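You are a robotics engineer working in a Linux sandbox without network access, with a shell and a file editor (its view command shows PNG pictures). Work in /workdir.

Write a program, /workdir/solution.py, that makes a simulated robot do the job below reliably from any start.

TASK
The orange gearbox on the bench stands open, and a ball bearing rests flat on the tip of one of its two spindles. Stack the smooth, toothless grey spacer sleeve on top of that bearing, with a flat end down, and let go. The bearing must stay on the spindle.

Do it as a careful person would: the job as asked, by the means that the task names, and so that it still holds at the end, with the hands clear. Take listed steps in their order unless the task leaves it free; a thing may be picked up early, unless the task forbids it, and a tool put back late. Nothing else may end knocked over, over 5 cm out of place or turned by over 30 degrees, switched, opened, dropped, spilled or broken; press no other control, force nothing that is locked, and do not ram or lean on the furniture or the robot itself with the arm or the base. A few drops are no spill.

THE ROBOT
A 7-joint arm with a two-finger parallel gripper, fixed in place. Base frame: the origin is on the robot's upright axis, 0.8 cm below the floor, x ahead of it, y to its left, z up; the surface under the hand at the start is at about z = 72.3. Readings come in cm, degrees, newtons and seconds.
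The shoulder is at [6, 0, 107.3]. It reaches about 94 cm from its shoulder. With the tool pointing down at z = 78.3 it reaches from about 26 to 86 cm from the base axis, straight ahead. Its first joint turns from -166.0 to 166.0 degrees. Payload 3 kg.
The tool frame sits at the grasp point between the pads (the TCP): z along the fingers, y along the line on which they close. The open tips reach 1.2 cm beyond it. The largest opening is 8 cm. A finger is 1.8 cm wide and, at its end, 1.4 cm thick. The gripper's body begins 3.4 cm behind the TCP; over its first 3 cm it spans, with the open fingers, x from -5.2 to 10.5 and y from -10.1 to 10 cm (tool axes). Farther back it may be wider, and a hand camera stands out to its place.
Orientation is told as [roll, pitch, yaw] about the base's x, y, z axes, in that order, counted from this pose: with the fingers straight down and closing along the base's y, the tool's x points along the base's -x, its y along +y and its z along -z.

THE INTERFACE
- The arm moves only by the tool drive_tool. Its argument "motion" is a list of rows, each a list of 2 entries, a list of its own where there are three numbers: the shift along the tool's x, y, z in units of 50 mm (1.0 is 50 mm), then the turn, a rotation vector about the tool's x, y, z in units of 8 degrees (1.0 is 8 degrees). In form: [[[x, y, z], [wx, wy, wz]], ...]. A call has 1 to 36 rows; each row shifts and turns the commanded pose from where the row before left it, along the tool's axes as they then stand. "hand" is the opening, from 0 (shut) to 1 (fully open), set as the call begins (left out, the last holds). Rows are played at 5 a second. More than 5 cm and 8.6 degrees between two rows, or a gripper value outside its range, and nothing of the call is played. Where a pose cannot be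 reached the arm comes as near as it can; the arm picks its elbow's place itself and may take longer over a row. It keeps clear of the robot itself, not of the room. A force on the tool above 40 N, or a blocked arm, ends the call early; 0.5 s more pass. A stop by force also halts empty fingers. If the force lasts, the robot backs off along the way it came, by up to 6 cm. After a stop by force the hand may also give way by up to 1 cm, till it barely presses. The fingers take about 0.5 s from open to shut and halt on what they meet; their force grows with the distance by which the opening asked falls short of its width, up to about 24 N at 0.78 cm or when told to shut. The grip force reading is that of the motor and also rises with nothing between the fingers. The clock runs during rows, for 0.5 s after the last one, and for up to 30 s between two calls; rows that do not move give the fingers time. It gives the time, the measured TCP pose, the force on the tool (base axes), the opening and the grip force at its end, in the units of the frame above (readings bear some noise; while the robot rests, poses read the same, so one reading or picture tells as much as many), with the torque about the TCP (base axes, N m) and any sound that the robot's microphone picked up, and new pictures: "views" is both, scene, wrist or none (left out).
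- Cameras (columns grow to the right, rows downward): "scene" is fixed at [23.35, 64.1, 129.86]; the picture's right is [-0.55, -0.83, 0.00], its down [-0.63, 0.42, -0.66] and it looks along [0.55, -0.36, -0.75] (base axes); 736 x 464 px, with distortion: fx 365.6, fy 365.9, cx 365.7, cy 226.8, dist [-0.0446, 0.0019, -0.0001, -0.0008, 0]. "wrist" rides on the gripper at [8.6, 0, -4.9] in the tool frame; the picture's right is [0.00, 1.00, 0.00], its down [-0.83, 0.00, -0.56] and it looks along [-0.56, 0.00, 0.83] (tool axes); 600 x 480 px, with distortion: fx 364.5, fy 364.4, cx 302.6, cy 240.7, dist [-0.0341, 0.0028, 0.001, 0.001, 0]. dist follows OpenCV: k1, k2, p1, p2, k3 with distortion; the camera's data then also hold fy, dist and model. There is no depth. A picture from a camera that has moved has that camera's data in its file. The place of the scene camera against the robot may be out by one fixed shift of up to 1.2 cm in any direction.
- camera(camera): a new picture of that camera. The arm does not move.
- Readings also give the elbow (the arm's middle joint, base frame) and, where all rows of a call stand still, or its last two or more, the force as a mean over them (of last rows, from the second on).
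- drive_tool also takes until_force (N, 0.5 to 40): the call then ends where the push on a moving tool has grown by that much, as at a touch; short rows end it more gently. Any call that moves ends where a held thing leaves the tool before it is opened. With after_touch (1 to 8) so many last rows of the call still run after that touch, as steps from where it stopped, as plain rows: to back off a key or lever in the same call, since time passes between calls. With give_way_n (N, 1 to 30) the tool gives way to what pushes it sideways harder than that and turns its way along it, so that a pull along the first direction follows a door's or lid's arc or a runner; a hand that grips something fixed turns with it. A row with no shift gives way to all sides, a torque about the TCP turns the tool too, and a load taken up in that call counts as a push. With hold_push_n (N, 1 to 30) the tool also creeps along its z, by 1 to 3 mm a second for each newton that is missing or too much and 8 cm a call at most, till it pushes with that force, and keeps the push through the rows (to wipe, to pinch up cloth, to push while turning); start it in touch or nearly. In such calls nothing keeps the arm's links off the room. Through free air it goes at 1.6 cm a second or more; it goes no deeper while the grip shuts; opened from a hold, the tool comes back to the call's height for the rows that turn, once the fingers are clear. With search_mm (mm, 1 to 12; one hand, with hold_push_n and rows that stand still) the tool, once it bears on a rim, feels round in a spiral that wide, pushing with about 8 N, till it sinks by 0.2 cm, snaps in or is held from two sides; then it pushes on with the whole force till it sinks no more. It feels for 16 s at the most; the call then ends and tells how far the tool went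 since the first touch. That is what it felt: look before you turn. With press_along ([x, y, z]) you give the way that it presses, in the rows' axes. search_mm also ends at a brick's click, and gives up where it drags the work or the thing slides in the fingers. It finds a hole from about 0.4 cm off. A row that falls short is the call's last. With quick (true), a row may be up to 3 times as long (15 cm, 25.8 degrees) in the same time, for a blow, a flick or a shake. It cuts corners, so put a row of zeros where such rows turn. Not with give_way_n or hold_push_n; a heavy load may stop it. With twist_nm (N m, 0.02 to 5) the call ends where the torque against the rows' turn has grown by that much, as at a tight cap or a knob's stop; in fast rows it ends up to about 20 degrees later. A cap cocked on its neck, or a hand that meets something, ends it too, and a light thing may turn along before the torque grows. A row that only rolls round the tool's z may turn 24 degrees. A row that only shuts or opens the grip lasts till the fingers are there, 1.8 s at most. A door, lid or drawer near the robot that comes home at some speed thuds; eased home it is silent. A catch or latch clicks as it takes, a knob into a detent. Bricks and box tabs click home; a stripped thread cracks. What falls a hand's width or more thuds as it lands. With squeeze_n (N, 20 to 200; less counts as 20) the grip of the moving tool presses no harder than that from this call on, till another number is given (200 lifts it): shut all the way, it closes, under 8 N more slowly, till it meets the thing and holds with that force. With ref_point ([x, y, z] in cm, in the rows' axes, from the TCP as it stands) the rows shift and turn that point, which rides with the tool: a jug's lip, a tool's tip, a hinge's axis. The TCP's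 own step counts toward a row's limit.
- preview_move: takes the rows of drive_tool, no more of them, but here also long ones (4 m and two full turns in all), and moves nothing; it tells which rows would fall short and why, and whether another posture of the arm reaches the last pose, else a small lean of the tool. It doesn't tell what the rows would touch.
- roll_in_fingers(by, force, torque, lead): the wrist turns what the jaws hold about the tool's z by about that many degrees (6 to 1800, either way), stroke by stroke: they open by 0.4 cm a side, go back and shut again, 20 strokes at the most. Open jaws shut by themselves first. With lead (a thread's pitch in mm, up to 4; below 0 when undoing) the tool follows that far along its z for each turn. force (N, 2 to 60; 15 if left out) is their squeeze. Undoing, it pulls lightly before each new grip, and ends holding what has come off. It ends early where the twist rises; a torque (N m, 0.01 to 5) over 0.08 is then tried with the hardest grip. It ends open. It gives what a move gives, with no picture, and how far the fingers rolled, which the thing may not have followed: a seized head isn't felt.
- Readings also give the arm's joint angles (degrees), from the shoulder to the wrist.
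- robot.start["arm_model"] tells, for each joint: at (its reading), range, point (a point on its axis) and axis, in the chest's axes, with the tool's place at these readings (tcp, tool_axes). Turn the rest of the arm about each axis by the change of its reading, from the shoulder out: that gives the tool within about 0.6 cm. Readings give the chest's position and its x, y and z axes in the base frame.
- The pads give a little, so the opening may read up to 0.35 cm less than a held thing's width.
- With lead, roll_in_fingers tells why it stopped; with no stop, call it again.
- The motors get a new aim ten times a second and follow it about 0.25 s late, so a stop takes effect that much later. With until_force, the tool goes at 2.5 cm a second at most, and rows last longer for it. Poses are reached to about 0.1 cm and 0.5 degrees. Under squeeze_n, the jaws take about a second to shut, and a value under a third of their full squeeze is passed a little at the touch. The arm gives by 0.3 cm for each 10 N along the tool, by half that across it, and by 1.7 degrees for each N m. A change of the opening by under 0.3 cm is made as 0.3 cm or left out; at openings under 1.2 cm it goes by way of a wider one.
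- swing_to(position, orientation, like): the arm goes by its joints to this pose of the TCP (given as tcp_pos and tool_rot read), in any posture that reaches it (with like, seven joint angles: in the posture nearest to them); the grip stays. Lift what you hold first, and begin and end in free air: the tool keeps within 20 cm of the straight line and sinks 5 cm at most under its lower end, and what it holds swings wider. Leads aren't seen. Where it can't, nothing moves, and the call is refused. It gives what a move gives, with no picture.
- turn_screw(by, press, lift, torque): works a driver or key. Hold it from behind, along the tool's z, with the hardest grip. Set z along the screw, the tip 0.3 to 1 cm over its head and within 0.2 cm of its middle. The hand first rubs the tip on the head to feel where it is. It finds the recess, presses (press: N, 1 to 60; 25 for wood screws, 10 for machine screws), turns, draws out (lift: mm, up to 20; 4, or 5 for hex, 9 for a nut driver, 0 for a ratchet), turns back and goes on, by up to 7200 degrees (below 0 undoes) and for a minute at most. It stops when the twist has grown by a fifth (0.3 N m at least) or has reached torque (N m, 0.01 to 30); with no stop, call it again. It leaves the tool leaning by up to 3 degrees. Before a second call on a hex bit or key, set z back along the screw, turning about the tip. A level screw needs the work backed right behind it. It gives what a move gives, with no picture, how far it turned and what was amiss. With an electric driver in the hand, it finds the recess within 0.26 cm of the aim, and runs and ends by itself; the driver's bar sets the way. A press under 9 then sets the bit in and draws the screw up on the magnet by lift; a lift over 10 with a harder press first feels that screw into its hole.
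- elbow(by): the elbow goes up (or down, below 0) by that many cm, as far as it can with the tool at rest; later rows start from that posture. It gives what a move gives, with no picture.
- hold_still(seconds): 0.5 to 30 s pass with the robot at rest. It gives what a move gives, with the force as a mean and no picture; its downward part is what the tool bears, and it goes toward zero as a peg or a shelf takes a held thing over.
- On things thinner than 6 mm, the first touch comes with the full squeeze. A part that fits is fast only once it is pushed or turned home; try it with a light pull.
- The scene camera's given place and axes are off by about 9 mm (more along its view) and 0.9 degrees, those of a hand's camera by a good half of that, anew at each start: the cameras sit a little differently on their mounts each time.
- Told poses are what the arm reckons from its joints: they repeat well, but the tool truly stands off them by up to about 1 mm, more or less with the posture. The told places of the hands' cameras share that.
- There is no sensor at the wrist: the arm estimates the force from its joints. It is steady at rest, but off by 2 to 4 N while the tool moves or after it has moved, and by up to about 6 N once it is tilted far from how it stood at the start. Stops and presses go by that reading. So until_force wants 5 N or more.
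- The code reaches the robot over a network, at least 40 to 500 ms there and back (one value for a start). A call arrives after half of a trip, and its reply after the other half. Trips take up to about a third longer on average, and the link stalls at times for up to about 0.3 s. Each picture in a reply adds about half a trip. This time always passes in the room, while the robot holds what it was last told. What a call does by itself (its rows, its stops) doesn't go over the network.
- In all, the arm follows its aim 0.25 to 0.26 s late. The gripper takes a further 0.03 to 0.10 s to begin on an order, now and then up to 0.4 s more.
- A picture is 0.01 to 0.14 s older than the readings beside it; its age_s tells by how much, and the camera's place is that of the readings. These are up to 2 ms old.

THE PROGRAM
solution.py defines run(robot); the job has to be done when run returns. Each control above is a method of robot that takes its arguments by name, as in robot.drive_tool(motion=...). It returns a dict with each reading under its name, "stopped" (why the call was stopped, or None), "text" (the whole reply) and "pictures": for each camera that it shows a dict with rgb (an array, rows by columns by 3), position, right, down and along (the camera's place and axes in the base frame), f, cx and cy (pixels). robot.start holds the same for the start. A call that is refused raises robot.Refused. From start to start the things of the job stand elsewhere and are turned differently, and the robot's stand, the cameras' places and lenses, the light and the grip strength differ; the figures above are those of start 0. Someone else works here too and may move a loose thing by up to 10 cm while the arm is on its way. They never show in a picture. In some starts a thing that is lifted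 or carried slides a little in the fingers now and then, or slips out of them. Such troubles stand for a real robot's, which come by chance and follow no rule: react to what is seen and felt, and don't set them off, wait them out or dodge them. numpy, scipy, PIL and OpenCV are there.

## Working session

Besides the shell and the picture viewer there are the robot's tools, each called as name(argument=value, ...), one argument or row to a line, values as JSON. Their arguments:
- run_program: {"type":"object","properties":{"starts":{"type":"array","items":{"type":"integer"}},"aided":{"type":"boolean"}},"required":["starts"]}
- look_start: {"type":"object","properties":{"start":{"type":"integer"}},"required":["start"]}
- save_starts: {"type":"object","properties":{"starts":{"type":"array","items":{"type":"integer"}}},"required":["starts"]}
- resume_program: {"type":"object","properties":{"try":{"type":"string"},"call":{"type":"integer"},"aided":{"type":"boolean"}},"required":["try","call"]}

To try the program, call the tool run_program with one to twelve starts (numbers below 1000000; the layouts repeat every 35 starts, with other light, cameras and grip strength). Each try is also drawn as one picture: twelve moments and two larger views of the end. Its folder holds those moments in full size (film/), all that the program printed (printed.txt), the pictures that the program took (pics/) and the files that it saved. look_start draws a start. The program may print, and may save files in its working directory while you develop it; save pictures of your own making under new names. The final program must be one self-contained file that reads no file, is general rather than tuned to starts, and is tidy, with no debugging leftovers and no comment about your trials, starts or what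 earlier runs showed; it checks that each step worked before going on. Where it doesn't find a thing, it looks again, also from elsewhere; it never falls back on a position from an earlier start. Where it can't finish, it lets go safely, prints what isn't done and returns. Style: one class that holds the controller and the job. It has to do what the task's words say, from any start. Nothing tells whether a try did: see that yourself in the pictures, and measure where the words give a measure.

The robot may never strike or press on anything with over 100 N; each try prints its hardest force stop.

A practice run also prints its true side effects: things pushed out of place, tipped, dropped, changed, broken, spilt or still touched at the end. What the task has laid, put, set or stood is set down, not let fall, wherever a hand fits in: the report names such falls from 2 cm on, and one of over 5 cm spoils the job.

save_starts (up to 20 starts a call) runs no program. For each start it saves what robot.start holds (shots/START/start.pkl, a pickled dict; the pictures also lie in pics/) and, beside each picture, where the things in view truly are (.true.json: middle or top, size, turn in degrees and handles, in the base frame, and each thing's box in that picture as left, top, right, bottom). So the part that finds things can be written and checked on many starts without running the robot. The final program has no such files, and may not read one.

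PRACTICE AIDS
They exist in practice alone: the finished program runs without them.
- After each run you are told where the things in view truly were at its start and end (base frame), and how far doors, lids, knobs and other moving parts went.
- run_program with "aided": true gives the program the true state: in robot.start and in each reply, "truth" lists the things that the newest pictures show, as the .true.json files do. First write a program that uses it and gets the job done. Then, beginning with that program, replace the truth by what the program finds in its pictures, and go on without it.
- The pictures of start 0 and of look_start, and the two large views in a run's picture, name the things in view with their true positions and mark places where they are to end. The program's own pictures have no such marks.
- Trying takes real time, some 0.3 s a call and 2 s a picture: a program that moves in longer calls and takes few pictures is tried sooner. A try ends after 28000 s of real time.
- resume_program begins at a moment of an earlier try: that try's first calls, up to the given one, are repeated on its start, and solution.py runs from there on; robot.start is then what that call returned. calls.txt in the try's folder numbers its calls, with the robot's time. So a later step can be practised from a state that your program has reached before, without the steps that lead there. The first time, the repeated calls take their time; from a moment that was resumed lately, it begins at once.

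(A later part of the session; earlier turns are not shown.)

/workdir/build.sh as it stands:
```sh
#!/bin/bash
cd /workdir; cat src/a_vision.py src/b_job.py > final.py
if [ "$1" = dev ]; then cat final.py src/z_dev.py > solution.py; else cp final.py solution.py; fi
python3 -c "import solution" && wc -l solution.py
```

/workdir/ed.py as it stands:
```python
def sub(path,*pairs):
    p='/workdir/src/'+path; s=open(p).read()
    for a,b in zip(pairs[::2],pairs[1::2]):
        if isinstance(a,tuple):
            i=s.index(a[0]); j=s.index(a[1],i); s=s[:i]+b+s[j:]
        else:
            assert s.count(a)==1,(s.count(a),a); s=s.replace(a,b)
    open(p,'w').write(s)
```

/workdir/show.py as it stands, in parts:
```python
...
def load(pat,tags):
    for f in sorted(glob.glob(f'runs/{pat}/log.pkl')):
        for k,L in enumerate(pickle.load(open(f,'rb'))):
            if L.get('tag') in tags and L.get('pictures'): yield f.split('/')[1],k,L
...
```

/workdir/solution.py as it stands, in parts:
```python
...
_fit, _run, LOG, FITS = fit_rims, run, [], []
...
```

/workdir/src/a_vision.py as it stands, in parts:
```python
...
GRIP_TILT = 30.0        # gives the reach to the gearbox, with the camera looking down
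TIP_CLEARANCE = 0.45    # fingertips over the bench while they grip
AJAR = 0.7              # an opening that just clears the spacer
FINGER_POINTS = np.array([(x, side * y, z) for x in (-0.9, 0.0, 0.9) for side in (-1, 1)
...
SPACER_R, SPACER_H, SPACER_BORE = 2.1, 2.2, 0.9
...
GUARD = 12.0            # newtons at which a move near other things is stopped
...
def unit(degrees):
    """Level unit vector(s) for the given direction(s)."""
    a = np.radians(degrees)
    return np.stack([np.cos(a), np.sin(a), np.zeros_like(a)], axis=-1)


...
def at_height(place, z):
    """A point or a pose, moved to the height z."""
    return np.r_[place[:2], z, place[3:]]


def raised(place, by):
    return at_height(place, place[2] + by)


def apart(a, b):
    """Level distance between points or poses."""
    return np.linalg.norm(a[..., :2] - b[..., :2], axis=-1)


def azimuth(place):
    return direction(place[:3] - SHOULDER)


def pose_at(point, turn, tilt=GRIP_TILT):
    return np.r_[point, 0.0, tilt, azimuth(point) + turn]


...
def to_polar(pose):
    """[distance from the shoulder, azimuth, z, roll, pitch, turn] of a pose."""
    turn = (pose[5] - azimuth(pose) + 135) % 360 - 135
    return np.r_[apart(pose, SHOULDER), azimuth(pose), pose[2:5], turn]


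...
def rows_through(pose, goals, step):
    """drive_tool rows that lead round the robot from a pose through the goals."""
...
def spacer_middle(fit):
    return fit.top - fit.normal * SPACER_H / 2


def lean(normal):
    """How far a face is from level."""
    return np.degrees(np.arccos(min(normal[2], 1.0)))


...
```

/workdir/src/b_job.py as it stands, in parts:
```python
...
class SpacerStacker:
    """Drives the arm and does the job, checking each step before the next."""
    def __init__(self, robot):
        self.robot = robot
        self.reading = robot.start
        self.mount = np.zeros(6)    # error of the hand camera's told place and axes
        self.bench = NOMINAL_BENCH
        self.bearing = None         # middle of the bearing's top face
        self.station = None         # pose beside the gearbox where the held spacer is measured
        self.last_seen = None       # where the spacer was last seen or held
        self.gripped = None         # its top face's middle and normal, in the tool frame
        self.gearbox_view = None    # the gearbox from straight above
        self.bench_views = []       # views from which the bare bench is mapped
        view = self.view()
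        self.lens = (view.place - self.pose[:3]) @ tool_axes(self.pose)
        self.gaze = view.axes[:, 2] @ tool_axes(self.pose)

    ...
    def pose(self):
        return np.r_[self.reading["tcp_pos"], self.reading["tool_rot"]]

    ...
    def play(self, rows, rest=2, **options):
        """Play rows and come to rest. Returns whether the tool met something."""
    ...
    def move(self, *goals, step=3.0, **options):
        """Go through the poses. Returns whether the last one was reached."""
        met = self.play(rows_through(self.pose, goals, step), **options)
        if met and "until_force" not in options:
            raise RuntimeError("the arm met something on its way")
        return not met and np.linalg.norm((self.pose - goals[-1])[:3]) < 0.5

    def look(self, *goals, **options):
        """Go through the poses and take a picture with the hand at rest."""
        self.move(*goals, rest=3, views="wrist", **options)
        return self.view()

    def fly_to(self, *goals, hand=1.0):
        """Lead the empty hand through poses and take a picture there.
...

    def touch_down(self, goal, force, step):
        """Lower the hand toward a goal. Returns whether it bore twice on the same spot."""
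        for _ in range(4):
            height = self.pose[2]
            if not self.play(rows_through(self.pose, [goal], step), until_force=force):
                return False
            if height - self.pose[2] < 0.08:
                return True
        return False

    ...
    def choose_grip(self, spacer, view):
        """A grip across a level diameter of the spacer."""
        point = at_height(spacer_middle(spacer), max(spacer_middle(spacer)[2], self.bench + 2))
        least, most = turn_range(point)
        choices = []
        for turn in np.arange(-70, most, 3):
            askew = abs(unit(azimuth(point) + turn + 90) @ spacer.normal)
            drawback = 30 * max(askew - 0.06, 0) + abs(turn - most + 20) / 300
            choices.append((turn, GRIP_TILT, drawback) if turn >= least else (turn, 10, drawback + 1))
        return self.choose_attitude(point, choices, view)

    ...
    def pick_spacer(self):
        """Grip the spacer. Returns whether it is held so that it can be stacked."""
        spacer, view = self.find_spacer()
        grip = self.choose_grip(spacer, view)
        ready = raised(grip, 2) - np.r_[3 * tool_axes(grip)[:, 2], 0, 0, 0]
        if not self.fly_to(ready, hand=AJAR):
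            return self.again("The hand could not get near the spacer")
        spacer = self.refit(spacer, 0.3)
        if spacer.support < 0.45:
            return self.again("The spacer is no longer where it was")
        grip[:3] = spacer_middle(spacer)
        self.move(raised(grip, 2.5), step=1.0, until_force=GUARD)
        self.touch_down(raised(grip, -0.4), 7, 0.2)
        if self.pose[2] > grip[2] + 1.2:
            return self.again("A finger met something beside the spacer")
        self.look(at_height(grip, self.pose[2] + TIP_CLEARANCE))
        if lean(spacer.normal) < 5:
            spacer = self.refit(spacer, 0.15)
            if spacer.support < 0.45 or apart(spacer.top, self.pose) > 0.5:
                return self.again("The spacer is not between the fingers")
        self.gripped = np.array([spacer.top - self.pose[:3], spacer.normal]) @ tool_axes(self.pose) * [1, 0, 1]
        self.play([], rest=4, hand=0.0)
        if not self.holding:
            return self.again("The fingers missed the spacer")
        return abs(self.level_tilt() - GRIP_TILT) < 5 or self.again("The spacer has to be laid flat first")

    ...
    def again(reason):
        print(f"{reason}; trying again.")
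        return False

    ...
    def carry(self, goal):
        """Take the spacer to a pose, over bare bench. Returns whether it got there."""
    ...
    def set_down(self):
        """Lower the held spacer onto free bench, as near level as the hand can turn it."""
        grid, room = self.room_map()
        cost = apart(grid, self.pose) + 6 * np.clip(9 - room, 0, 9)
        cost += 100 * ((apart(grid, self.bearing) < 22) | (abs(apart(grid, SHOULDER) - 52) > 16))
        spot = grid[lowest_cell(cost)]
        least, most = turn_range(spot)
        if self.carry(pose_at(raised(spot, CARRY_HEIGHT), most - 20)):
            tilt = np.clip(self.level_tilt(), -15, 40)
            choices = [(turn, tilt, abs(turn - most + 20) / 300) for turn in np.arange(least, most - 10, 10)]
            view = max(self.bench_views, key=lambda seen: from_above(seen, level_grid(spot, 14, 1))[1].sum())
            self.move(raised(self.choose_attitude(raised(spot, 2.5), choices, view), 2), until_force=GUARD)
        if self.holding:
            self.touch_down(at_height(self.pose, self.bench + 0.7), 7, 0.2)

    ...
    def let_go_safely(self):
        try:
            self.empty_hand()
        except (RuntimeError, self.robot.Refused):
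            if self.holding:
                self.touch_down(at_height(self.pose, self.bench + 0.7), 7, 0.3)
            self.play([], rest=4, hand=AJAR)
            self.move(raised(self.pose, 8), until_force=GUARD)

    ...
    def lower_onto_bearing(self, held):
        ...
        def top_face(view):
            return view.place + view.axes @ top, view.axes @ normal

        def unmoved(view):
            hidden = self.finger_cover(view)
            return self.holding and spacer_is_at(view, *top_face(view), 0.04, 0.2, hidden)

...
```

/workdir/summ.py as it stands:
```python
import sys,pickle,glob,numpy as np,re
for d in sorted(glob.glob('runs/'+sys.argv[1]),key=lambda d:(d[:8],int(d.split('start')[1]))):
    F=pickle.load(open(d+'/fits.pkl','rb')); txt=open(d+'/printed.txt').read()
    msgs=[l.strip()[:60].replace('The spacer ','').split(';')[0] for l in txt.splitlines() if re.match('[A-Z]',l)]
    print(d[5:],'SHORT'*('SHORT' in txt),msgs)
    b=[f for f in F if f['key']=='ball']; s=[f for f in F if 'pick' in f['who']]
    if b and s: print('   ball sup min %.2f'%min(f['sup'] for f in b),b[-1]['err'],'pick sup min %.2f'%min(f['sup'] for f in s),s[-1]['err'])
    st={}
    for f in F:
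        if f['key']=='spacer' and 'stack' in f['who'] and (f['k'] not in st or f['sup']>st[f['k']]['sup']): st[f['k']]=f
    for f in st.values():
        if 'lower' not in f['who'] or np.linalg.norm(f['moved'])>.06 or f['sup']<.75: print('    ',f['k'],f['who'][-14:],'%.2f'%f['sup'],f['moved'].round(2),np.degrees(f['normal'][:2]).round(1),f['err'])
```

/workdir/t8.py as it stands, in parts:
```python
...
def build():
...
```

```bash
cd /workdir && python3 - <<'E'
import pickle
L=pickle.load(open('runs/012_start1/log.pkl','rb'))
for l in L:
    if l.get('stopped') and 'limit' in l['stopped']: print(l['text'][:900]); print(l['args'].keys())
E
grep -v "fit measure_bearing" runs/012_start11/printed.txt | grep -v "^    fit" | sed -n 14,100p | cut -c1-150
```

```text
clock: 88.7
tcp_pos: [29.22, 45.95, 73.96]
tool_rot: [0.0, 30.1, -163.2]
force: [1.5, 1.4, 0.4]
wrist_torque: [-0.03, 0.18, 0.1]
finger_gap: 5.59
gripper_force: 0.0
joint angles: [111.3, 48.6, -48.8, 131.4, -64.1, -9.0, -52.9]
elbow: [1.9, 27.69, 124.09]
joints allow a turn about the tool's z of: [360.0, -260.0]
chest position: [0.01, 0.01, 107.3]
chest axes: [[1.0, 0.0, 0.0], [0.0, 1.0, 0.0], [0.0, 0.0, 1.0]]
stops so far: 1, the hardest at 40 N
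stopped in row 13: the force on the tool passed its limit at 40 N (the readings are from after the stop); the commanded pose is now the measured one
dict_keys(['motion', 'until_force'])
48.6 pick_spacer/touch_down 17 [40.64, 29.99, 72.95] [0.1, 30.1, 106.3] F [-0.3, 0.7, 2.1] gap 5.6 stopped in row 13: the force on the tool changed by
49.7 pick_spacer/touch_down 7 [40.65, 30.0, 72.95] [0.1, 30.1, 106.3] F [-0.3, 1.0, 0.9] gap 5.6 stopped in row 2: the force on the tool changed by as
51.1 look/move 4 [40.62, 30.07, 73.35] [0.1, 30.1, 105.8] F [-0.31, 1.01, 0.75] gap 5.6  
52.7 pick_spacer 4 [40.61, 30.07, 73.35] [0.1, 30.1, 105.8] F [-0.4, 1.01, 0.77] gap 4.16  
60.0 look/move 32 [63.18, 40.77, 82.49] [0.0, 29.9, -150.0] F [0.11, 0.42, -1.31] gap 4.16  
63.4 look/move 13 [74.46, 39.84, 81.49] [-0.1, 30.3, -150.0] F [0.89, 0.69, -1.75] gap 4.16  
    AT False across 0.154 along 0.18 e 0.128 lean 0.09 dz 0.69
The spacer does not sit true on the bearing; trying again.
67.1 look/move 15 [63.15, 40.84, 82.46] [-0.1, 30.3, -150.0] F [0.96, -0.16, -1.78] gap 4.16  
70.5 look/move 13 [74.48, 39.73, 82.17] [-0.1, 30.3, -150.0] F [0.3, 0.24, -0.6] gap 4.12  
    AT False across 0.203 along 0.24 e 0.025 lean 0.06 dz 0.66
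The spacer does not sit true on the bearing; trying again.
74.3 look/move 16 [63.17, 40.94, 82.44] [0.2, 30.2, -149.8] F [0.49, 0.7, -0.76] gap 4.12  
The spacer has slid too far in the fingers; trying again.
79.0 look/move 16 [40.83, 42.25, 77.35] [0.0, 29.8, -170.4] F [0.44, 0.63, -1.37] gap 4.12  
80.6 set_down/move 3 [40.85, 42.28, 75.84] [0.1, 29.8, -169.3] F [-0.08, 1.63, -1.75] gap 4.12  
83.2 set_down/touch_down 22 [40.88, 42.38, 74.44] [0.1, 29.9, -169.3] F [0.3, 1.2, 0.0] gap 4.12 stopped in row 10: the force on the tool changed by a
84.4 set_down/touch_down 15 [40.88, 42.37, 74.44] [0.0, 29.8, -169.4] F [0.1, 0.8, 1.0] gap 4.12 stopped in row 3: the force on the tool changed by as
85.8 empty_hand 4 [40.88, 42.37, 74.43] [0.1, 29.8, -169.4] F [0.36, 1.03, 0.62] gap 5.62  
88.4 empty_hand/move 10 [40.84, 42.36, 86.31] [0.0, 29.8, -169.4] F [0.04, -0.08, -0.28] gap 5.62  
90.4 fly_to/move 6 [37.59, 41.69, 88.97] [0.1, 30.3, -169.8] F [0.13, 0.34, 1.0] gap 8.0  
91.7 fly_to/move 4 [37.73, 41.82, 88.95] [0.1, 30.3, -170.3] F [-0.11, 0.34, 0.77] gap 8.0  
95.9 fly_to/move 16 [40.44, 43.69, 86.33] [0.2, 29.9, 106.7] F [-0.22, -0.03, -0.01] gap 5.6  
100.4 fly_to/move 9 [40.52, 43.74, 77.93] [0.2, 29.9, 106.3] F [0.19, 0.35, -0.5] gap 5.6  
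102.8 pick_spacer/move 6 [40.99, 42.37, 74.97] [-0.2, 30.1, 106.3] F [-0.95, 0.31, 0.59] gap 5.6  
106.1 pick_spacer/touch_down 17 [40.98, 42.4, 72.96] [-0.1, 30.1, 106.4] F [-0.5, 0.0, 1.3] gap 5.6 stopped in row 14: the force on the tool changed b
107.4 pick_spacer/touch_down 7 [40.98, 42.4, 72.96] [-0.1, 30.1, 106.4] F [-0.9, -0.2, 1.5] gap 5.6 stopped in row 3: the force on the tool changed by
108.7 look/move 4 [40.89, 42.39, 73.37] [0.4, 30.0, 106.7] F [-0.17, -0.1, -0.2] gap 5.6  
110.4 pick_spacer 4 [40.88, 42.39, 73.37] [0.4, 30.0, 106.6] F [-0.28, -0.12, -0.26] gap 4.12  
112.2 look/move 26 [43.54, 42.09, 77.33] [0.0, 29.8, 109.9] F [-0.2, 0.7, 0.4] gap 0.0 stopped in row 5: the held thing left the tool; the commanded p
The spacer has slipped out of the fingers; trying again.
114.0 empty_hand 4 [43.54, 42.09, 77.35] [0.0, 29.8, 109.9] F [-0.2, 0.71, 0.37] gap 5.62  
116.2 empty_hand/move 8 [43.54, 42.11, 86.31] [0.0, 29.8, 109.9] F [-0.72, -0.34, -0.09] gap 5.62  
120.4 fly_to/move 17 [40.36, 41.17, 89.02] [0.3, 30.3, -163.8] F [0.16, 1.08, 0.47] gap 8.0  
121.7 fly_to/move 4 [40.48, 41.07, 88.94] [-0.4, 29.9, -163.7] F [0.57, 0.29, 0.87] gap 8.0  
125.3 fly_to/move 13 [40.18, 43.52, 86.31] [0.3, 30.2, 139.2] F [-0.36, 0.74, 0.09] gap 5.6  
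129.8 fly_to/move 9 [40.17, 43.53, 77.96] [-0.2, 29.8, 139.5] F [-0.07, 0.67, 0.05] gap 5.6  
132.3 pick_spacer/move 6 [41.32, 42.58, 74.98] [0.3, 30.2, 139.3] F [-0.49, 1.47, 0.81] gap 5.6  
135.5 pick_spacer/touch_down 17 [41.23, 42.65, 72.94] [0.0, 29.8, 139.1] F [0.6, 0.8, 0.8] gap 5.6 stopped in row 13: the force on the tool changed by
136.7 pick_spacer/touch_down 7 [41.23, 42.65, 72.94] [0.0, 29.8, 139.1] F [0.2, 0.4, 2.4] gap 5.6 stopped in row 3: the force on the tool changed by a
138.1 look/move 4 [41.33, 42.54, 73.33] [-0.4, 30.2, 139.4] F [0.43, 0.52, 0.42] gap 5.6  
139.9 pick_spacer 4 [41.33, 42.54, 73.34] [-0.2, 30.5, 139.6] F [0.3, 0.35, 0.53] gap 4.12  
142.8 look/move 26 [49.03, 41.36, 77.36] [-0.1, 29.6, 161.8] F [-0.2, 1.6, 0.4] gap 0.0 stopped in row 11: the held thing left the tool; the commanded
The spacer has slipped out of the fingers; trying again.
144.6 empty_hand 4 [49.07, 41.35, 77.37] [-0.1, 29.6, 161.9] F [0.03, 1.54, 0.32] gap 5.62  
146.8 empty_hand/move 8 [49.02, 41.33, 86.31] [-0.1, 29.6, 161.9] F [-0.49, 1.46, -0.44] gap 5.62  
149.8 fly_to/move 11 [46.22, 39.68, 89.03] [-0.1, 29.9, -149.4] F [0.01, 0.79, 0.42] gap 8.0  
151.1 fly_to/move 4 [46.25, 39.56, 88.91] [-0.1, 29.9, -149.4] F [0.49, 0.64, 0.51] gap 8.0  
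153.2 fly_to/move 6 [43.06, 39.77, 89.0] [0.1, 30.3, -161.8] F [-0.13, 0.05, 0.67] gap 8.0  
154.5 fly_to/move 4 [42.99, 39.68, 89.0] [0.0, 29.8, -162.4] F [-0.28, 0.03, 0.63] gap 8.0  
158.9 fly_to/move 17 [45.67, 42.22, 86.36] [-0.3, 30.1, 107.4] F [-0.02, 0.87, 0.19] gap 5.6  
163.4 fly_to/move 9 [45.61, 42.2, 77.91] [0.2, 30.0, 107.7] F [-1.27, 0.72, -0.3] gap 5.6  
165.8 pick_spacer/move 6 [46.14, 40.8, 74.95] [0.2, 30.0, 107.7] F [-0.1, 0.48, -0.77] gap 5.6  
169.2 pick_spacer/touch_down 17 [46.08, 40.89, 72.93] [0.0, 30.1, 107.3] F [-1.1, 1.0, 0.6] gap 5.6 stopped in row 14: the force on the tool changed b
170.4 pick_spacer/touch_down 7 [46.09, 40.9, 72.93] [0.0, 30.1, 107.2] F [-0.6, 1.2, 0.7] gap 5.6 stopped in row 3: the force on the tool changed by a
171.8 look/move 4 [46.11, 40.86, 73.35] [-0.1, 29.7, 107.6] F [0.12, 1.04, 0.04] gap 5.6  
173.5 pick_spacer 4 [46.11, 40.86, 73.35] [-0.1, 29.7, 107.6] F [0.21, 0.93, 0.09] gap 4.14  
179.9 look/move 27 [63.16, 40.83, 82.5] [0.2, 30.1, -149.8] F [-0.14, 0.43, -1.23] gap 4.14  
183.3 look/move 13 [74.49, 39.73, 81.55] [-0.3, 30.1, -150.0] F [0.77, 0.53, -1.18] gap 4.12  
    AT False across 0.100 along 0.15 e 0.021 lean 0.42 dz 0.72
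The spacer does not sit true on the bearing; trying again.
187.0 look/move 15 [63.17, 40.97, 82.44] [0.0, 29.7, -149.9] F [1.19, 0.45, -1.37] gap 4.12  
190.4 look/move 13 [74.69, 39.92, 81.96] [1.5, 32.5, -149.4] F [0.24, 1.18, -2.1] gap 4.12  
    AT True across 0.014 along -0.06 e 0.064 lean 0.74 dz 0.76
194.8 stack/lower_onto_bearing 27 [74.78, 39.98, 81.22] [1.5, 32.5, -148.9] F [-0.3, 0.4, 0.5] gap 4.12 stopped in row 18: the force on the tool chang
196.6 look/move 6 [74.82, 39.96, 81.74] [1.5, 32.5, -148.9] F [0.55, 0.34, -2.05] gap 4.12  
    AT True across 0.014 along -0.07 e 0.089 lean 0.08 dz 0.58
200.3 stack/lower_onto_bearing 23 [74.65, 39.9, 81.22] [1.5, 32.5, -148.9] F [0.0, 0.0, 1.2] gap 4.12 stopped in row 15: the force on the tool changed
202.2 look/move 6 [74.73, 39.94, 81.79] [1.5, 32.5, -148.9] F [0.35, 0.35, -1.22] gap 4.12  
    AT True across 0.014 along -0.07 e 0.031 lean 0.00 dz 0.60
205.9 stack/lower_onto_bearing 24 [74.7, 39.94, 81.24] [1.5, 32.5, -149.4] F [0.8, 0.8, 0.7] gap 4.12 stopped in row 15: the force on the tool changed
    AT True across 0.012 along -0.06 e 0.039 lean 0.66 dz 0.04
207.7 stack 5 [74.7, 39.94, 81.24] [1.5, 32.5, -149.4] F [0.83, 0.89, 0.25] gap 5.62  
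209.9 stack/move 8 [74.69, 39.95, 85.21] [1.5, 32.5, -149.4] F [0.52, 0.34, -0.02] gap 5.62  
211.5 look/move 5 [74.45, 39.73, 87.87] [0.2, 30.2, -150.0] F [0.48, 0.41, 0.07] gap 5.62  
    AT True across 0.043 along -0.04 e 0.000 lean 0.00 dz 0.00
213.5 move 7 [63.23, 40.83, 94.42] [0.0, 29.9, -149.6] F [-0.48, 0.65, 0.44] gap 5.62  
Done: the spacer stands on the bearing, and the hand is clear.
                                                                                                                                                      
```

```bash
cd /workdir && python3 - <<'E'
import pickle,glob,numpy as np
for d in sorted(glob.glob('runs/01[012]*')):
    L=pickle.load(open(d+'/log.pkl','rb')); F=pickle.load(open(d+'/fits.pkl','rb'))
    out=[]
    for k,l in enumerate(L[:-1]):
        if l['tag']=='pick_spacer/touch_down' and L[k+1]['tag']!=l['tag'] and l['stopped']:
            f=[f for f in F if f['k']<k and f['key']=='spacer'][-1]
            b=l['tcp_pos'][2]-1.49
            out.append((round(float(l['B'][2]-7.5-b),2),round(float(f['top'][2]-2.2-b),2)))
    print(d[5:],out)
E
```

```text
010_start1 [(-0.07, 0.23), (-0.06, 0.19), (-0.05, 0.21), (-0.04, 0.17), (-0.05, 0.05)]
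010_start13 [(-0.13, -0.02), (-0.12, -0.02), (-0.13, -0.03)]
010_start2 [(-0.21, -0.13)]
010_start30 [(-0.41, -0.11)]
010_start8 [(-0.13, -0.0), (-0.13, -0.04), (-0.12, -0.02), (-0.14, -0.03)]
010_start9 [(-0.57, -0.3)]
011_start1 [(0.04, 0.11)]
011_start15 [(0.04, 0.16)]
011_start23 []
011_start30 [(-0.05, -0.02)]
011_start9 [(-0.19, -0.05), (-0.2, 0.04), (-0.18, 0.06), (-0.18, -0.0), (-0.16, 0.09)]
012_start1 [(-0.01, 0.19)]
012_start10 [(-0.12, -0.11)]
012_start11 [(-0.13, -0.1), (-0.13, -0.09), (-0.11, -0.02), (-0.1, -0.06)]
012_start23 [(-0.12, 0.06)]
012_start3 [(-0.17, 0.01)]
012_start30 [(-0.07, 0.01)]
```

```bash
cd /workdir && python3 - <<'E'
from ed import sub
sub('a_vision.py',
'''TIP_CLEARANCE = 0.45    # fingertips over the bench while they grip
''','''GRIP_HEIGHT = 1.95      # TCP over the spacer's foot, which the fingertips then just clear
''',
'''    return np.degrees(np.arccos(min(normal[2], 1.0)))''','''    return np.degrees(np.arctan2(np.linalg.norm(normal[:2]), normal[2]))''',
'''def lean(normal):''','''def grip_point(fit):
    depth = SPACER_H / 2 * abs(fit.normal[2]) + SPACER_R * np.linalg.norm(fit.normal[:2])
    return raised(spacer_middle(fit), GRIP_HEIGHT - depth)


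def lean(normal):''')
sub('b_job.py',
'*top_face(view), 0.04, 0.2, hidden','*top_face(view), 0.06, 0.25, hidden',
'def touch_down(self, goal, force, step):','def touch_down(self, goal):',
'rows_through(self.pose, [goal], step), until_force=force)','rows_through(self.pose, [goal], 0.12), until_force=7)',
('        grip[:3] = spacer_middle(spacer)\n','        if lean(spacer.normal) < 5:'),
'''        grip[:3] = grip_point(spacer)
        self.move(raised(grip, 2), step=1.0, until_force=GUARD)
        if self.touch_down(grip):
            self.blocked.append(grip)
            return self.again("A finger met something beside the spacer")
        self.look(grip)
''',
'''        if not self.fly_to(ready, hand=AJAR):
''','''        if not self.fly_to(ready, hand=AJAR):
            self.blocked.append(grip)
''',
'''            askew = abs(unit(azimuth(point) + turn + 90) @ spacer.normal)
            drawback = 30 * max(askew - 0.06, 0) + abs(turn - most + 20) / 300
''','''            yaw = azimuth(point) + turn
            askew = abs(unit(yaw + 90) @ spacer.normal)
            tried = sum(apart(grip, point) < 2 and unit(grip[5]) @ unit(yaw) > 0.9
                        for grip in self.blocked)
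            drawback = 30 * max(askew - 0.06, 0) + abs(turn - most + 20) / 300 + 2 * tried
''',
'''        self.gearbox_view = None ''','''        self.blocked = []           # grips on the way to which the hand met something
        self.gearbox_view = None ''',
'''        if self.holding:
            self.touch_down(at_height(self.pose, self.bench + 0.7), 7, 0.2)''','''        if self.holding:
            self.touch_down(at_height(self.pose, self.bench + 0.7))''',
'self.bench + 0.7), 7, 0.3)','self.bench + 0.7))')
E
cat > src/y_hook.py <<'E'

_pick=SpacerStacker.pick_spacer
def _hooked(self):
    ok=_pick(self)
    if not ok or getattr(self,'_done',False): return ok
    self._done=True
    mode=MODES[int(round(self.robot.start['tcp_pos'][1]*100))%len(MODES)]
    print('HOOK',mode)
    if mode=='side':
        self.move(raised(self.pose,4)); p=self.pose.copy(); p[4]=-25
        g=pose_at(p[:3],60,-25)
        self.move(g); self.touch_down(at_height(self.pose,self.bench+.7))
    elif mode=='plate':
        self.carry(self.station)
        g=at_height(self.station,self.bench+8); g[:2]=self.bearing[:2]+[-DX,DY]
        self.move(at_height(g,self.pose[2]),g,until_force=8)
    elif mode=='station':
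        self.carry(self.station)
    elif mode=='tray':
        T={t['name']:t for l in LOG for t in l.get('truth',[])}
        c=np.array(T['parts tray']['centre'])
        self.carry(pose_at(at_height(c+[-6.2,0,0],self.bench+6),150))
    self.play([],rest=4,hand=1.0)
    return False
SpacerStacker.pick_spacer=_hooked
E
cat > hook.sh <<'E'
#!/bin/bash
cd /workdir; ./build.sh dev; echo "$1" >> solution.py; cat src/y_hook.py >> solution.py
E
chmod +x hook.sh; ./hook.sh "MODES=['side']"
```

```text
946 solution.py
```

run_program(
  starts=[12,16,18],
  aided=true,
)

```text
start 12: the program ran to its end; ended at 115 s after 38 calls; force stops 0; side effects: none; picture: runs/013_start12/film.png
truly, at the start (base frame, cm): twenty-two millimetre bearing spacer middle [30.7, 50.0, 73.4], turned 46.0 degrees; ball bearing middle [73.7, 24.5, 79.1], turned 175.0 degrees; reducer pinion middle [56.4, 43.6, 73.6], turned 175.0 degrees; parts tray middle [56.4, 43.6, 73.6], turned -95.0 degrees; new spur gear middle [52.8, 25.9, 73.3], turned 175.0 degrees; twenty-four-tooth timing pulley middle [52.9, 15.8, 73.3], turned 175.0 degrees; click wrench middle [81.0, 44.3, 95.7], turned to -0.0 degrees (shut 0.0, open 32.0); shaft coupling middle [52.1, 6.9, 74.3], turned 175.0 degrees
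truly, at the end (base frame, cm): twenty-two millimetre bearing spacer middle [73.8, 24.5, 80.9], turned -69.0 degrees; ball bearing middle [73.7, 24.5, 79.1], turned 175.0 degrees; new spur gear middle [52.8, 25.9, 73.3], turned 175.0 degrees; twenty-four-tooth timing pulley middle [52.9, 15.8, 73.3], turned 175.0 degrees; reducer pinion middle [56.4, 43.6, 73.6], turned 175.0 degrees; parts tray middle [56.4, 43.6, 73.6], turned -95.0 degrees; shaft coupling middle [52.1, 6.9, 74.3], turned 175.0 degrees; reducer cover middle [92.8, 24.6, 74.1], turned -95.0 degrees; wiping cloth middle [89.8, 1.4, 72.4], its own corners [[84.4, 10.4, 72.4], [81.1, -3.3, 72.3], [94.9, -7.4, 72.4], [98.5, 6.8, 72.6]], 100% lying open
truly, parts that move: click wrench turns from 0 (shut) to 32 (open) degrees: -0 at the start, -0 to -0 on the way, -0 at the end; belt pluck button slides from 0 (shut) to 4 (open) mm: -0 at the start, -0 to -0 on the way, -0 at the end

start 16: the program ran to its end; ended at 152 s after 48 calls; force stops 0; side effects: none; picture: runs/013_start16/film.png
truly, at the start (base frame, cm): twenty-two millimetre bearing spacer middle [32.9, 26.7, 72.1], turned -76.0 degrees; ball bearing middle [73.4, 30.5, 77.7], turned -179.0 degrees; reducer pinion middle [54.1, 46.4, 72.2], turned -179.0 degrees; parts tray middle [54.1, 46.4, 72.2], turned -89.0 degrees; new spur gear middle [52.5, 28.4, 71.9], turned -179.0 degrees
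truly, at the end (base frame, cm): twenty-two millimetre bearing spacer middle [42.3, 21.4, 72.1], turned -108.0 degrees; ball bearing middle [73.4, 30.5, 77.7], turned -179.0 degrees; twenty-four-tooth timing pulley middle [53.7, 18.4, 71.9], turned -179.0 degrees; new spur gear middle [52.5, 28.4, 71.9], turned -179.0 degrees; shaft coupling middle [53.9, 9.4, 72.9], turned -179.0 degrees; sockets drawer middle [38.1, 28.2, 59.4], slid to 0.0 (shut 0.0, open 33.6); reducer pinion middle [54.1, 46.4, 72.2], turned -179.0 degrees; parts tray middle [54.1, 46.4, 72.2], turned -89.0 degrees; fingers drawer middle [38.1, 28.2, 47.9], slid to 0.0 (shut 0.0, open 33.6); belt pluck button middle [72.7, -9.7, 73.2], slid to -0.0 (shut 0.0, open 0.4)
truly, parts that move: click wrench setting dial turns from 0 (shut) to 120 (open) degrees: 0 at the start, 0 to 0 on the way, 0 at the end; click wrench turns from 0 (shut) to 32 (open) degrees: -0 at the start, -0 to -0 on the way, -0 at the end; belt pluck button slides from 0 (shut) to 4 (open) mm: -0 at the start, -0 to -0 on the way, -0 at the end; sockets drawer slides from 0 (shut) to 336 (open) mm: 0 at the start, 0 to 0 on the way, 0 at the end; fingers drawer slides from 0 (shut) to 336 (open) mm: 0 at the start, 0 to 0 on the way, 0 at the end

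start 18: the program ran to its end; ended at 222 s after 72 calls; force stops 0; side effects: none; picture: runs/013_start18/film.png
truly, at the start (base frame, cm): twenty-two millimetre bearing spacer middle [35.8, 22.6, 73.2], turned 26.0 degrees; ball bearing middle [76.1, 34.1, 78.9], turned 176.0 degrees; twenty-four-tooth timing pulley middle [55.5, 24.0, 73.1], turned 176.0 degrees; shaft coupling middle [54.9, 15.0, 74.1], turned 176.0 degrees; new spur gear middle [55.1, 34.0, 73.1], turned 176.0 degrees; sockets drawer middle [40.8, 34.7, 60.5], slid to 0.0 (shut 0.0, open 33.6)
truly, at the end (base frame, cm): twenty-two millimetre bearing spacer middle [76.2, 34.2, 80.7], turned 129.0 degrees; ball bearing middle [76.1, 34.1, 78.9], turned 176.0 degrees; new spur gear middle [55.1, 34.0, 73.1], turned 176.0 degrees; twenty-four-tooth timing pulley middle [55.5, 24.0, 73.1], turned 176.0 degrees; reducer pinion middle [58.2, 51.9, 73.4], turned 176.0 degrees; parts tray middle [58.2, 51.9, 73.3], turned -94.0 degrees; shaft coupling middle [54.9, 15.0, 74.1], turned 176.0 degrees; reducer cover middle [95.2, 34.7, 73.8], turned -94.0 degrees; sockets drawer middle [40.8, 34.7, 60.5], slid to 0.0 (shut 0.0, open 33.6); wiping cloth middle [92.9, 11.5, 72.2], its own corners [[87.2, 20.3, 72.2], [84.3, 6.6, 72.1], [98.3, 2.8, 72.2], [101.4, 17.1, 72.4]], 100% lying open
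truly, parts that move: sockets drawer slides from 0 (shut) to 336 (open) mm: 0 at the start, 0 to 0 on the way, 0 at the end; belt pluck button slides from 0 (shut) to 4 (open) mm: -0 at the start, -0 to -0 on the way, -0 at the end; click wrench turns from 0 (shut) to 32 (open) degrees: -0 at the start, -0 to -0 on the way, -0 at the end; fingers drawer slides from 0 (shut) to 336 (open) mm: 0 at the start, 0 to 0 on the way, 0 at the end
```

```bash
cd /workdir && cat > after.sh <<'E'
#!/bin/bash
# after.sh run pattern n
sed -n "/$2/,\$p" runs/$1/printed.txt | grep -v "measure_held\|fit stack" | sed -E 's/ F \[[^]]*\]//; s/stopped in row ([0-9]+): the/STOP\1/' | head -n $3 | cut -c1-140
E
chmod +x after.sh; python3 summ.py '013*' | grep -v "^   "; ./after.sh 013_start16 HOOK 62
```

```text
013_start12 SHORT ['HOOK side', 'Done: the spacer stands on the bearing, and the hand is clea']
013_start16 SHORT ['HOOK side', 'does not sit true on the bearing', 'has slipped out of the fingers', 'Not done: the spacer is not stacked on the bearing, because ']
013_start18  ['HOOK side', 'is no longer where it was', 'has slipped out of the fingers', 'has slipped out of the fingers', 'Done: the spacer stands on the bearing, and the hand is clea']
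HOOK side
54.7 move 4 [32.82, 26.57, 76.83] [-0.3, 30.2, 139.6] gap 4.15  
57.7 move 12 [32.83, 26.59, 76.92] [0.1, -25.0, 104.7] gap 4.15  
63.9 touch_down 36 [32.88, 26.65, 73.68] [0.2, -25.0, 104.7] gap 4.15 STOP28 force on the tool changed by as much as was ask 
65.2 touch_down 21 [32.89, 26.64, 73.68] [0.1, -25.0, 104.7] gap 4.15 STOP4 force on the tool changed by as much as was aske 
66.8  4 [32.89, 26.64, 73.68] [0.1, -25.0, 104.7] gap 7.96  
68.4 empty_hand 4 [32.89, 26.64, 73.68] [0.1, -25.0, 104.7] gap 5.54  
71.2 empty_hand/move 11 [32.86, 26.53, 85.76] [0.1, -25.0, 104.7] gap 5.54  
74.8 fly_to/move 14 [30.19, 28.54, 88.42] [0.0, 29.8, 144.9] gap 7.96  
76.2 fly_to/move 4 [30.18, 28.44, 88.32] [0.0, 29.8, 144.8] gap 7.96  
    fit pick_spacer/find_spacer spacer sup 0.91 moved [-0.08  0.13 -0.04] lean [0. 0.] ERR [0.02, -0.03, -0.27, 0]
78.2 fly_to/move 6 [28.9, 31.33, 88.36] [-0.1, 30.3, 148.5] gap 7.96  
79.5 fly_to/move 4 [29.03, 31.22, 88.38] [0.3, 29.9, 149.2] gap 7.96  
    fit pick_spacer/find_spacer spacer sup 0.91 moved [ 0.04 -0.    0.83] lean [0. 0.] ERR [0.09, -0.05, 0.59, 0]
81.9 fly_to/move 6 [30.71, 30.63, 85.74] [-0.4, 30.0, 140.8] gap 5.54  
86.4 fly_to/move 9 [30.72, 30.58, 77.37] [0.1, 30.3, 141.0] gap 5.54  
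    fit pick_spacer/refit spacer sup 0.76 moved [-0.04  0.01 -0.67] lean [0. 0.] ERR [0.06, -0.04, -0.08, 0]
88.7 pick_spacer/move 5 [31.83, 29.69, 74.8] [0.0, 29.7, 141.0] gap 5.54  
93.0 pick_spacer/touch_down 19 [31.96, 29.6, 72.95] [-0.2, 30.0, 140.5] gap 5.54  
94.4 look/move 4 [31.83, 29.67, 72.88] [0.1, 30.1, 140.9] gap 5.54  
    fit pick_spacer/refit spacer sup 0.88 moved [-0.02  0.01 -0.04] lean [0. 0.] ERR [0.04, -0.03, -0.12, 0]
96.1 pick_spacer 4 [31.83, 29.67, 72.87] [0.0, 30.1, 140.8] gap 4.11  
102.1 look/move 23 [62.1, 32.85, 81.94] [0.1, 29.8, -155.6] gap 4.08  
104.8 look/move 13 [71.9, 30.75, 82.2] [0.4, 30.7, -155.5] gap 4.08  SHORT
    AT True across 0.017 along -0.05 e 1.554 lean 0.25 dz 1.78
112.8 stack/lower_onto_bearing 36 [73.03, 30.55, 81.25] [0.3, 31.7, -155.5] gap 4.08  
117.2 stack/lower_onto_bearing 19 [73.04, 30.54, 80.49] [0.3, 31.7, -155.5] gap 4.08 STOP18 force on the tool changed by as much as was ask 
119.0 look/move 6 [73.05, 30.53, 80.95] [0.3, 31.7, -155.5] gap 4.08  
    AT True across 0.022 along -0.08 e 0.320 lean 1.29 dz 0.56
124.8 stack/lower_onto_bearing 27 [73.09, 30.3, 80.47] [0.9, 31.5, -155.2] gap 4.08 STOP26 force on the tool changed by as much as was ask 
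126.6 look/move 6 [73.09, 30.27, 81.03] [0.9, 31.5, -155.2] gap 4.08  
    AT True across 0.024 along -0.07 e 0.390 lean 1.07 dz 0.63
132.3 stack/lower_onto_bearing 28 [73.12, 30.42, 80.45] [0.9, 31.5, -155.2] gap 4.08 STOP25 force on the tool changed by as much as was ask 
134.1 look/move 6 [73.12, 30.4, 81.1] [0.9, 31.5, -155.2] gap 4.08  
    AT True across 0.024 along -0.07 e 0.289 lean 1.08 dz 0.68
139.7 stack/lower_onto_bearing 27 [73.12, 30.31, 80.47] [0.9, 31.5, -155.2] gap 4.08 STOP24 force on the tool changed by as much as was ask 
141.5 look/move 6 [73.13, 30.26, 81.06] [0.9, 31.5, -155.2] gap 4.08  
The spacer does not sit true on the bearing; trying again.
142.7 look/move 15 [73.0, 30.18, 82.29] [0.9, 31.6, -155.7] gap 4.08  SHORT
148.0 look/move 21 [42.26, 21.25, 76.61] [0.0, 29.8, 130.8] gap 0.0 STOP21 held thing left the tool; the commanded pose is 
The spacer has slipped out of the fingers; trying again.
149.9 let_go_safely/empty_hand 4 [42.27, 21.24, 76.61] [0.0, 29.8, 130.8] gap 5.58  
151.7 empty_hand/move 9 [42.11, 21.11, 83.37] [-1.0, 29.4, 130.4] gap 5.58  SHORT
Not done: the spacer is not stacked on the bearing, because the bearing no longer rests on its spindle.
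                                                                                                                                            
```

```bash
cd /workdir && python3 - <<'E'
import pickle,re
for d in ('013_start16','013_start12'):
    L=pickle.load(open(f'runs/{d}/log.pkl','rb'))
    if d.endswith('16'): print([j['range'] for j in L[0]['arm_model']['joints']] if 'joints' in L[0]['arm_model'] else L[0]['arm_model'])
    for l in L:
        if d.endswith('16') and not 113<l['clock']<140 or 'out of reach' in l['text']: print(l['clock'],l['tag'][-18:],[round(x) for x in l['tcp_pos']+l['tool_rot']],[round(x) for x in l['joint angles']],round(l['elbow'][2]))
        if 'out of reach' in l['text']: print('    ',[x for x in l['text'].splitlines() if 'out of reach' in x])
E
```

```text
{'at': [57.15, -3.34, 0.18, 123.64, 0.01, 59.76, 57.32], 'range': [[-164.0, 164.0], [-99.0, 99.0], [-164.0, 164.0], [6.0, 174.0], [-164.0, 164.0], [-33.0, 179.0], [-209.0, 119.0]], 'point': [[6.0, 0.0, 0.0], [6.0, 0.0, 0.0], [5.0, -1.55, 31.55], [9.45, 5.39, 32.03], [29.59, 36.8, 19.78], [29.59, 36.8, 19.78], [34.34, 44.2, 9.07]], 'axis': [[0.0, 0.0, 1.0], [-0.8401, 0.5424, 0.0], [-0.0316, -0.0489, 0.9983], [-0.8418, 0.5397, -0.0002], [0.4661, 0.7268, -0.5045], [-0.8418, 0.5398, 0.0], [-0.0006, -0.0008, -1.0]], 'slides': [False, False, False, False, False, False, False], 'tcp': [34.33, 44.19, -0.93], 'tool_axes': [[-1.0, -0.0002, 0.0006], [-0.0002, 1.0, -0.0008], [-0.0006, -0.0008, -1.0]]}
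0.0 start [34, 44, 106, 0, 0, 0] [57, -3, 0, 124, 0, 60, 57] 139
4.1 look/move [46, 18, 112, 0, -10, 24] [45, -28, -19, 141, -11, 56, 9] 139
7.1 look/move [50, -1, 112, 0, 22, -1] [33, -8, -32, 116, -3, 93, 3] 139
10.9 look/move [35, 33, 112, 0, 22, 49] [54, -6, -4, 116, 0, 92, 1] 140
15.8 look/move [65, 27, 95, 0, -5, 24] [42, 24, -20, 108, 11, 45, -7] 133
19.7 look/move [76, 25, 93, 0, 0, 114] [23, 43, -4, 76, 3, 62, -95] 125
24.4 look/move [71, 29, 94, 0, 30, -156] [13, 28, 10, 112, -16, 11, -168] 131
27.3 look/move [62, 33, 82, 0, 30, -156] [37, 36, -11, 122, -24, -8, -150] 128
29.4 look/move [74, 30, 82, 0, 30, -155] [18, 46, 5, 100, -22, 4, -163] 123
35.4 fly_to/move [30, 28, 88, 0, 30, 144] [40, -6, 18, 158, -47, 40, -46] 139
36.8 fly_to/move [30, 28, 88, 0, 30, 144] [40, -6, 18, 158, -47, 40, -46] 139
38.9 fly_to/move [32, 28, 86, 1, 30, 140] [38, 1, 17, 154, -51, 40, -41] 139
43.4 fly_to/move [32, 28, 77, 0, 30, 139] [38, 18, 14, 149, -70, 37, -23] 135
45.8 pick_spacer/move [33, 27, 75, 0, 30, 139] [38, 23, 11, 147, -76, 35, -18] 133
50.2 _spacer/touch_down [33, 27, 73, 0, 30, 140] [39, 27, 10, 145, -80, 35, -15] 132
51.6 look/move [33, 27, 73, 0, 30, 140] [39, 27, 10, 145, -80, 35, -14] 132
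53.3 pick_spacer [33, 27, 73, 0, 30, 140] [39, 27, 10, 145, -80, 35, -14] 132
54.7 move [33, 27, 77, 0, 30, 140] [38, 19, 12, 149, -74, 36, -21] 134
57.7 move [33, 27, 77, 0, -25, 105] [-19, 33, 40, 159, -34, -8, -55] 130
63.9 touch_down [33, 27, 74, 0, -25, 105] [-9, 38, 30, 157, -32, -13, -58] 128
65.2 touch_down [33, 27, 74, 0, -25, 105] [-9, 38, 30, 157, -32, -13, -58] 128
66.8  [33, 27, 74, 0, -25, 105] [-9, 38, 30, 157, -32, -13, -58] 128
68.4 empty_hand [33, 27, 74, 0, -25, 105] [-9, 38, 30, 157, -32, -13, -58] 128
71.2 empty_hand/move [33, 27, 86, 0, -25, 105] [-59, 31, 80, 164, -36, 10, -51] 134
74.8 fly_to/move [30, 29, 88, 0, 30, 145] [-59, 10, 116, 156, -58, 48, -40] 139
76.2 fly_to/move [30, 28, 88, 0, 30, 145] [-59, 10, 116, 156, -58, 47, -40] 139
78.2 fly_to/move [29, 31, 88, 0, 30, 148] [-54, 5, 116, 153, -54, 45, -42] 139
79.5 fly_to/move [29, 31, 88, 0, 30, 149] [-54, 6, 115, 154, -54, 45, -43] 139
81.9 fly_to/move [31, 31, 86, 0, 30, 141] [-57, -7, 117, 152, -42, 36, -45] 138
86.4 fly_to/move [31, 31, 77, 0, 30, 141] [-70, -29, 132, 151, -27, 19, -50] 132
88.7 pick_spacer/move [32, 30, 75, 0, 30, 141] [-74, -34, 136, 150, -26, 14, -51] 130
93.0 _spacer/touch_down [32, 30, 73, 0, 30, 140] [-76, -38, 138, 148, -24, 11, -50] 129
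94.4 look/move [32, 30, 73, 0, 30, 141] [-76, -38, 138, 148, -24, 12, -50] 129
96.1 pick_spacer [32, 30, 73, 0, 30, 141] [-76, -38, 138, 148, -24, 12, -50] 129
102.1 look/move [62, 33, 82, 0, 30, -156] [-122, -52, 136, 97, -104, -28, -54] 122
104.8 look/move [72, 31, 82, 0, 31, -156] [-148, -63, 163, 56, -157, -33, -13] 115
     ['out of reach, approached as far as the arm can: row 9 (row 9: joint 3, 6 at its end (1 is at the shoulder); short by 1.6 cm and 0.0 degrees)']
112.8 lower_onto_bearing [73, 31, 81, 0, 32, -156] [-149, -66, 163, 52, -155, -33, -14] 113
141.5 look/move [73, 30, 81, 1, 32, -155] [-148, -66, 160, 52, -151, -33, -16] 113
142.7 look/move [73, 30, 82, 1, 32, -156] [-147, -65, 159, 54, -151, -34, -16] 114
     ['out of reach, approached as far as the arm can: row 3 (row 3: joint 3, 6 at its end (1 is at the shoulder); short by 0.8 cm and 0.0 degrees)']
148.0 look/move [42, 21, 77, 0, 30, 131] [-88, -60, 123, 117, -146, -31, 69] 119
149.9 _safely/empty_hand [42, 21, 77, 0, 30, 131] [-88, -60, 123, 117, -146, -31, 69] 119
151.7 empty_hand/move [42, 21, 83, -1, 29, 130] [-87, -48, 123, 120, -164, -33, 82] 125
     ['out of reach, approached as far as the arm can: row 6 (row 6: joint 5, 6 at its end (1 is at the shoulder); short by 1.2 cm and 1.0 degrees)']
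112.1 stack/move [74, 24, 84, 0, 30, -160] [24, 59, -10, 59, -165, -33, -10] 116
     ['out of reach, approached as far as the arm can: row 4 (row 4: joint 5, 6 at its end (1 is at the shoulder); short by 0.7 cm and 0.0 degrees)']
113.1 look/move [74, 24, 86, 0, 31, -160] [24, 56, -10, 61, -164, -33, -10] 118
     ['out of reach, approached as far as the arm can: row 1 (row 1: joint 5, 6 at its end (1 is at the shoulder); short by 1.1 cm and 1.0 degrees)']
```

```bash
cd /workdir && cat > post.py <<'E'
import pickle,glob,sys; sys.path.insert(0,'src')
from a_vision import *
for d in sorted(glob.glob('runs/'+sys.argv[1])):
    L=pickle.load(open(d+'/log.pkl','rb')); 
    for k,l in enumerate(L[:-2]):
        if l['tag']=='pick_spacer' and L[k+1]['finger_gap']>3:
            p=to_polar(np.r_[l['tcp_pos'],l['tool_rot']]); J=lambda l:[round(x) for x in l['joint angles']]
            print(d[5:],'r%d t%d'%(p[0],p[5]),J(l),'->',J(L[k+1])[2::2],'->',J(L[k+2]))
E
python3 post.py '01[0123]*'; python3 - <<'E'
import pickle
L=pickle.load(open(f'/workdir/runs/013_start12/log.pkl','rb'))
for l in L[14:]: print(l['clock'],l['tag'][-18:],[round(x) for x in l['tcp_pos']+l['tool_rot']],[round(x) for x in l['joint angles']])
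E
```

```text
010_start1 r62 t197 [43, 48, 4, 115, -51, -15, -156] -> [9, -41, -148] -> [14, 41, 9, 107, -41, 3, -148]
010_start13 r35 t80 [27, 26, 14, 147, -69, 38, -10] -> [23, -70, -127] -> [-4, 45, 23, 104, -70, 9, -127]
010_start2 r41 t100 [97, 42, -45, 149, -4, 6, -72] -> [13, -36, -154] -> [24, 50, 12, 93, -36, 9, -154]
010_start30 r55 t74 [39, 47, 27, 109, -60, 59, -26] -> [34, -63, -143] -> [3, 61, 34, 81, -63, 24, -143]
010_start8 r43 t110 [49, 29, 16, 139, -89, 36, -26] -> [27, -75, -124] -> [46, 44, 27, 106, -75, 11, -124]
010_start9 r54 t65 [45, 41, 3, 110, -37, 51, -30] -> [24, -55, -143] -> [7, 53, 24, 90, -55, 15, -143]
011_start1 r57 t-27 [100, 66, -51, 90, 57, 85, -6] -> [-7, 9, -180] -> [41, 40, -7, 111, 9, 0, -180]
011_start15 r66 t182 [18, 52, -6, 110, -26, -14, -156] -> [0, -28, -151] -> [10, 57, 8, 82, -24, 12, -163]
011_start30 r62 t65 [56, 52, 4, 91, -34, 59, -36] -> [22, -52, -141] -> [20, 83, 31, 36, -40, 36, -168]
011_start9 r63 t175 [30, 48, 10, 104, -112, 3, -76] -> [24, -57, -137] -> [12, 72, 31, 58, -47, 30, -159]
012_start1 r51 t134 [111, 48, -49, 132, -65, -9, -53] -> [8, -50, -133] -> [10, 57, 19, 82, -40, 16, -154]
012_start10 r67 t55 [74, 64, -16, 70, -9, 68, -44] -> [12, -44, -141] -> [16, 67, 22, 64, -37, 23, -161]
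012_start11 r45 t64 [106, 55, -50, 129, 31, 39, -72] -> [-5, -13, -161] -> [26, 54, 4, 86, -12, 10, -171]
012_start11 r57 t62 [101, 67, -53, 104, 34, 54, -72] -> [-7, 2, -174] -> [30, 54, 0, 87, 2, 10, -181]
012_start23 r41 t118 [36, 30, 12, 141, -101, 32, -22] -> [26, -63, -133] -> [8, 77, 34, 51, -51, 32, -160]
012_start3 r34 t112 [76, 43, -54, 162, -23, -10, -63] -> [4, -51, -131] -> [20, 38, 3, 110, -51, 2, -131]
012_start30 r55 t82 [57, 42, 8, 112, -53, 47, -34] -> [25, -55, -140] -> [19, 84, 33, 36, -43, 36, -167]
013_start12 r55 t154 [101, 47, -37, 133, -22, -20, -117] -> [-39, -24, -118] -> [50, 31, 14, 126, 52, 19, -112]
013_start12 r56 t155 [73, 40, -11, 116, -114, 5, -42] -> [-26, -128, -41] -> [25, 60, -12, 59, -161, -32, -12]
013_start16 r37 t94 [39, 27, 10, 145, -80, 35, -14] -> [12, -74, -21] -> [-19, 33, 40, 159, -34, -8, -55]
013_start16 r39 t91 [-76, -38, 138, 148, -24, 12, -50] -> [136, -104, -54] -> [-148, -63, 163, 56, -157, -33, -13]
013_start18 r49 t49 [21, 44, 33, 115, -51, 63, -8] -> [32, -81, -115] -> [-6, 60, 36, 85, -67, 23, -140]
49.3 _spacer/touch_down [31, 50, 75, 0, 30, -141] [101, 47, -37, 133, -22, -20, -117]
50.7 look/move [31, 50, 74, 0, 30, -141] [101, 47, -37, 133, -22, -20, -117]
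52.3 pick_spacer [31, 50, 74, 0, 30, -141] [101, 47, -37, 133, -22, -20, -117]
53.7 move [31, 50, 78, 0, 30, -141] [102, 40, -39, 136, -24, -16, -118]
57.9 move [31, 50, 78, 0, -25, 124] [50, 31, 14, 126, 52, 19, -112]
64.4 touch_down [31, 50, 75, 0, -25, 124] [49, 36, 14, 124, 55, 17, -116]
65.7 touch_down [31, 50, 75, 0, -25, 124] [49, 36, 14, 124, 55, 17, -116]
67.3  [31, 50, 75, 0, -25, 124] [49, 36, 14, 124, 55, 17, -116]
68.8 empty_hand [31, 50, 75, 0, -25, 124] [49, 36, 14, 124, 55, 17, -116]
71.6 empty_hand/move [31, 50, 87, 0, -25, 124] [52, 18, 10, 130, 44, 28, -102]
76.1 fly_to/move [28, 48, 90, 0, 30, -152] [77, 10, -13, 139, -67, 17, -81]
77.5 fly_to/move [28, 49, 90, 0, 30, -152] [77, 10, -13, 139, -67, 16, -81]
79.6 fly_to/move [28, 51, 87, 0, 30, -139] [75, 18, -14, 133, -76, 6, -84]
84.1 fly_to/move [28, 51, 79, 0, 30, -139] [78, 32, -16, 123, -104, 4, -52]
86.3 pick_spacer/move [29, 52, 76, 0, 30, -139] [75, 37, -14, 118, -110, 4, -46]
90.7 _spacer/touch_down [29, 52, 75, 0, 30, -139] [73, 40, -12, 116, -113, 5, -44]
92.0 look/move [29, 52, 75, 0, 30, -139] [73, 40, -12, 116, -113, 5, -43]
93.7 pick_spacer [29, 52, 74, 0, 30, -139] [73, 40, -11, 116, -114, 5, -42]
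101.4 look/move [62, 27, 83, 0, 30, -160] [42, 40, -26, 100, -128, -18, -41]
104.9 look/move [74, 24, 83, 0, 30, -160] [25, 60, -12, 59, -161, -32, -12]
109.0 lower_onto_bearing [74, 25, 82, 0, 30, -160] [27, 62, -17, 59, -154, -32, -17]
110.8 stack [74, 25, 82, 0, 30, -160] [27, 62, -17, 59, -154, -32, -17]
112.1 stack/move [74, 24, 84, 0, 30, -160] [24, 59, -10, 59, -165, -33, -10]
113.1 look/move [74, 24, 86, 0, 31, -160] [24, 56, -10, 61, -164, -33, -10]
115.4 move [62, 27, 96, 0, 30, -160] [51, 32, -35, 94, -148, -30, -19]
```

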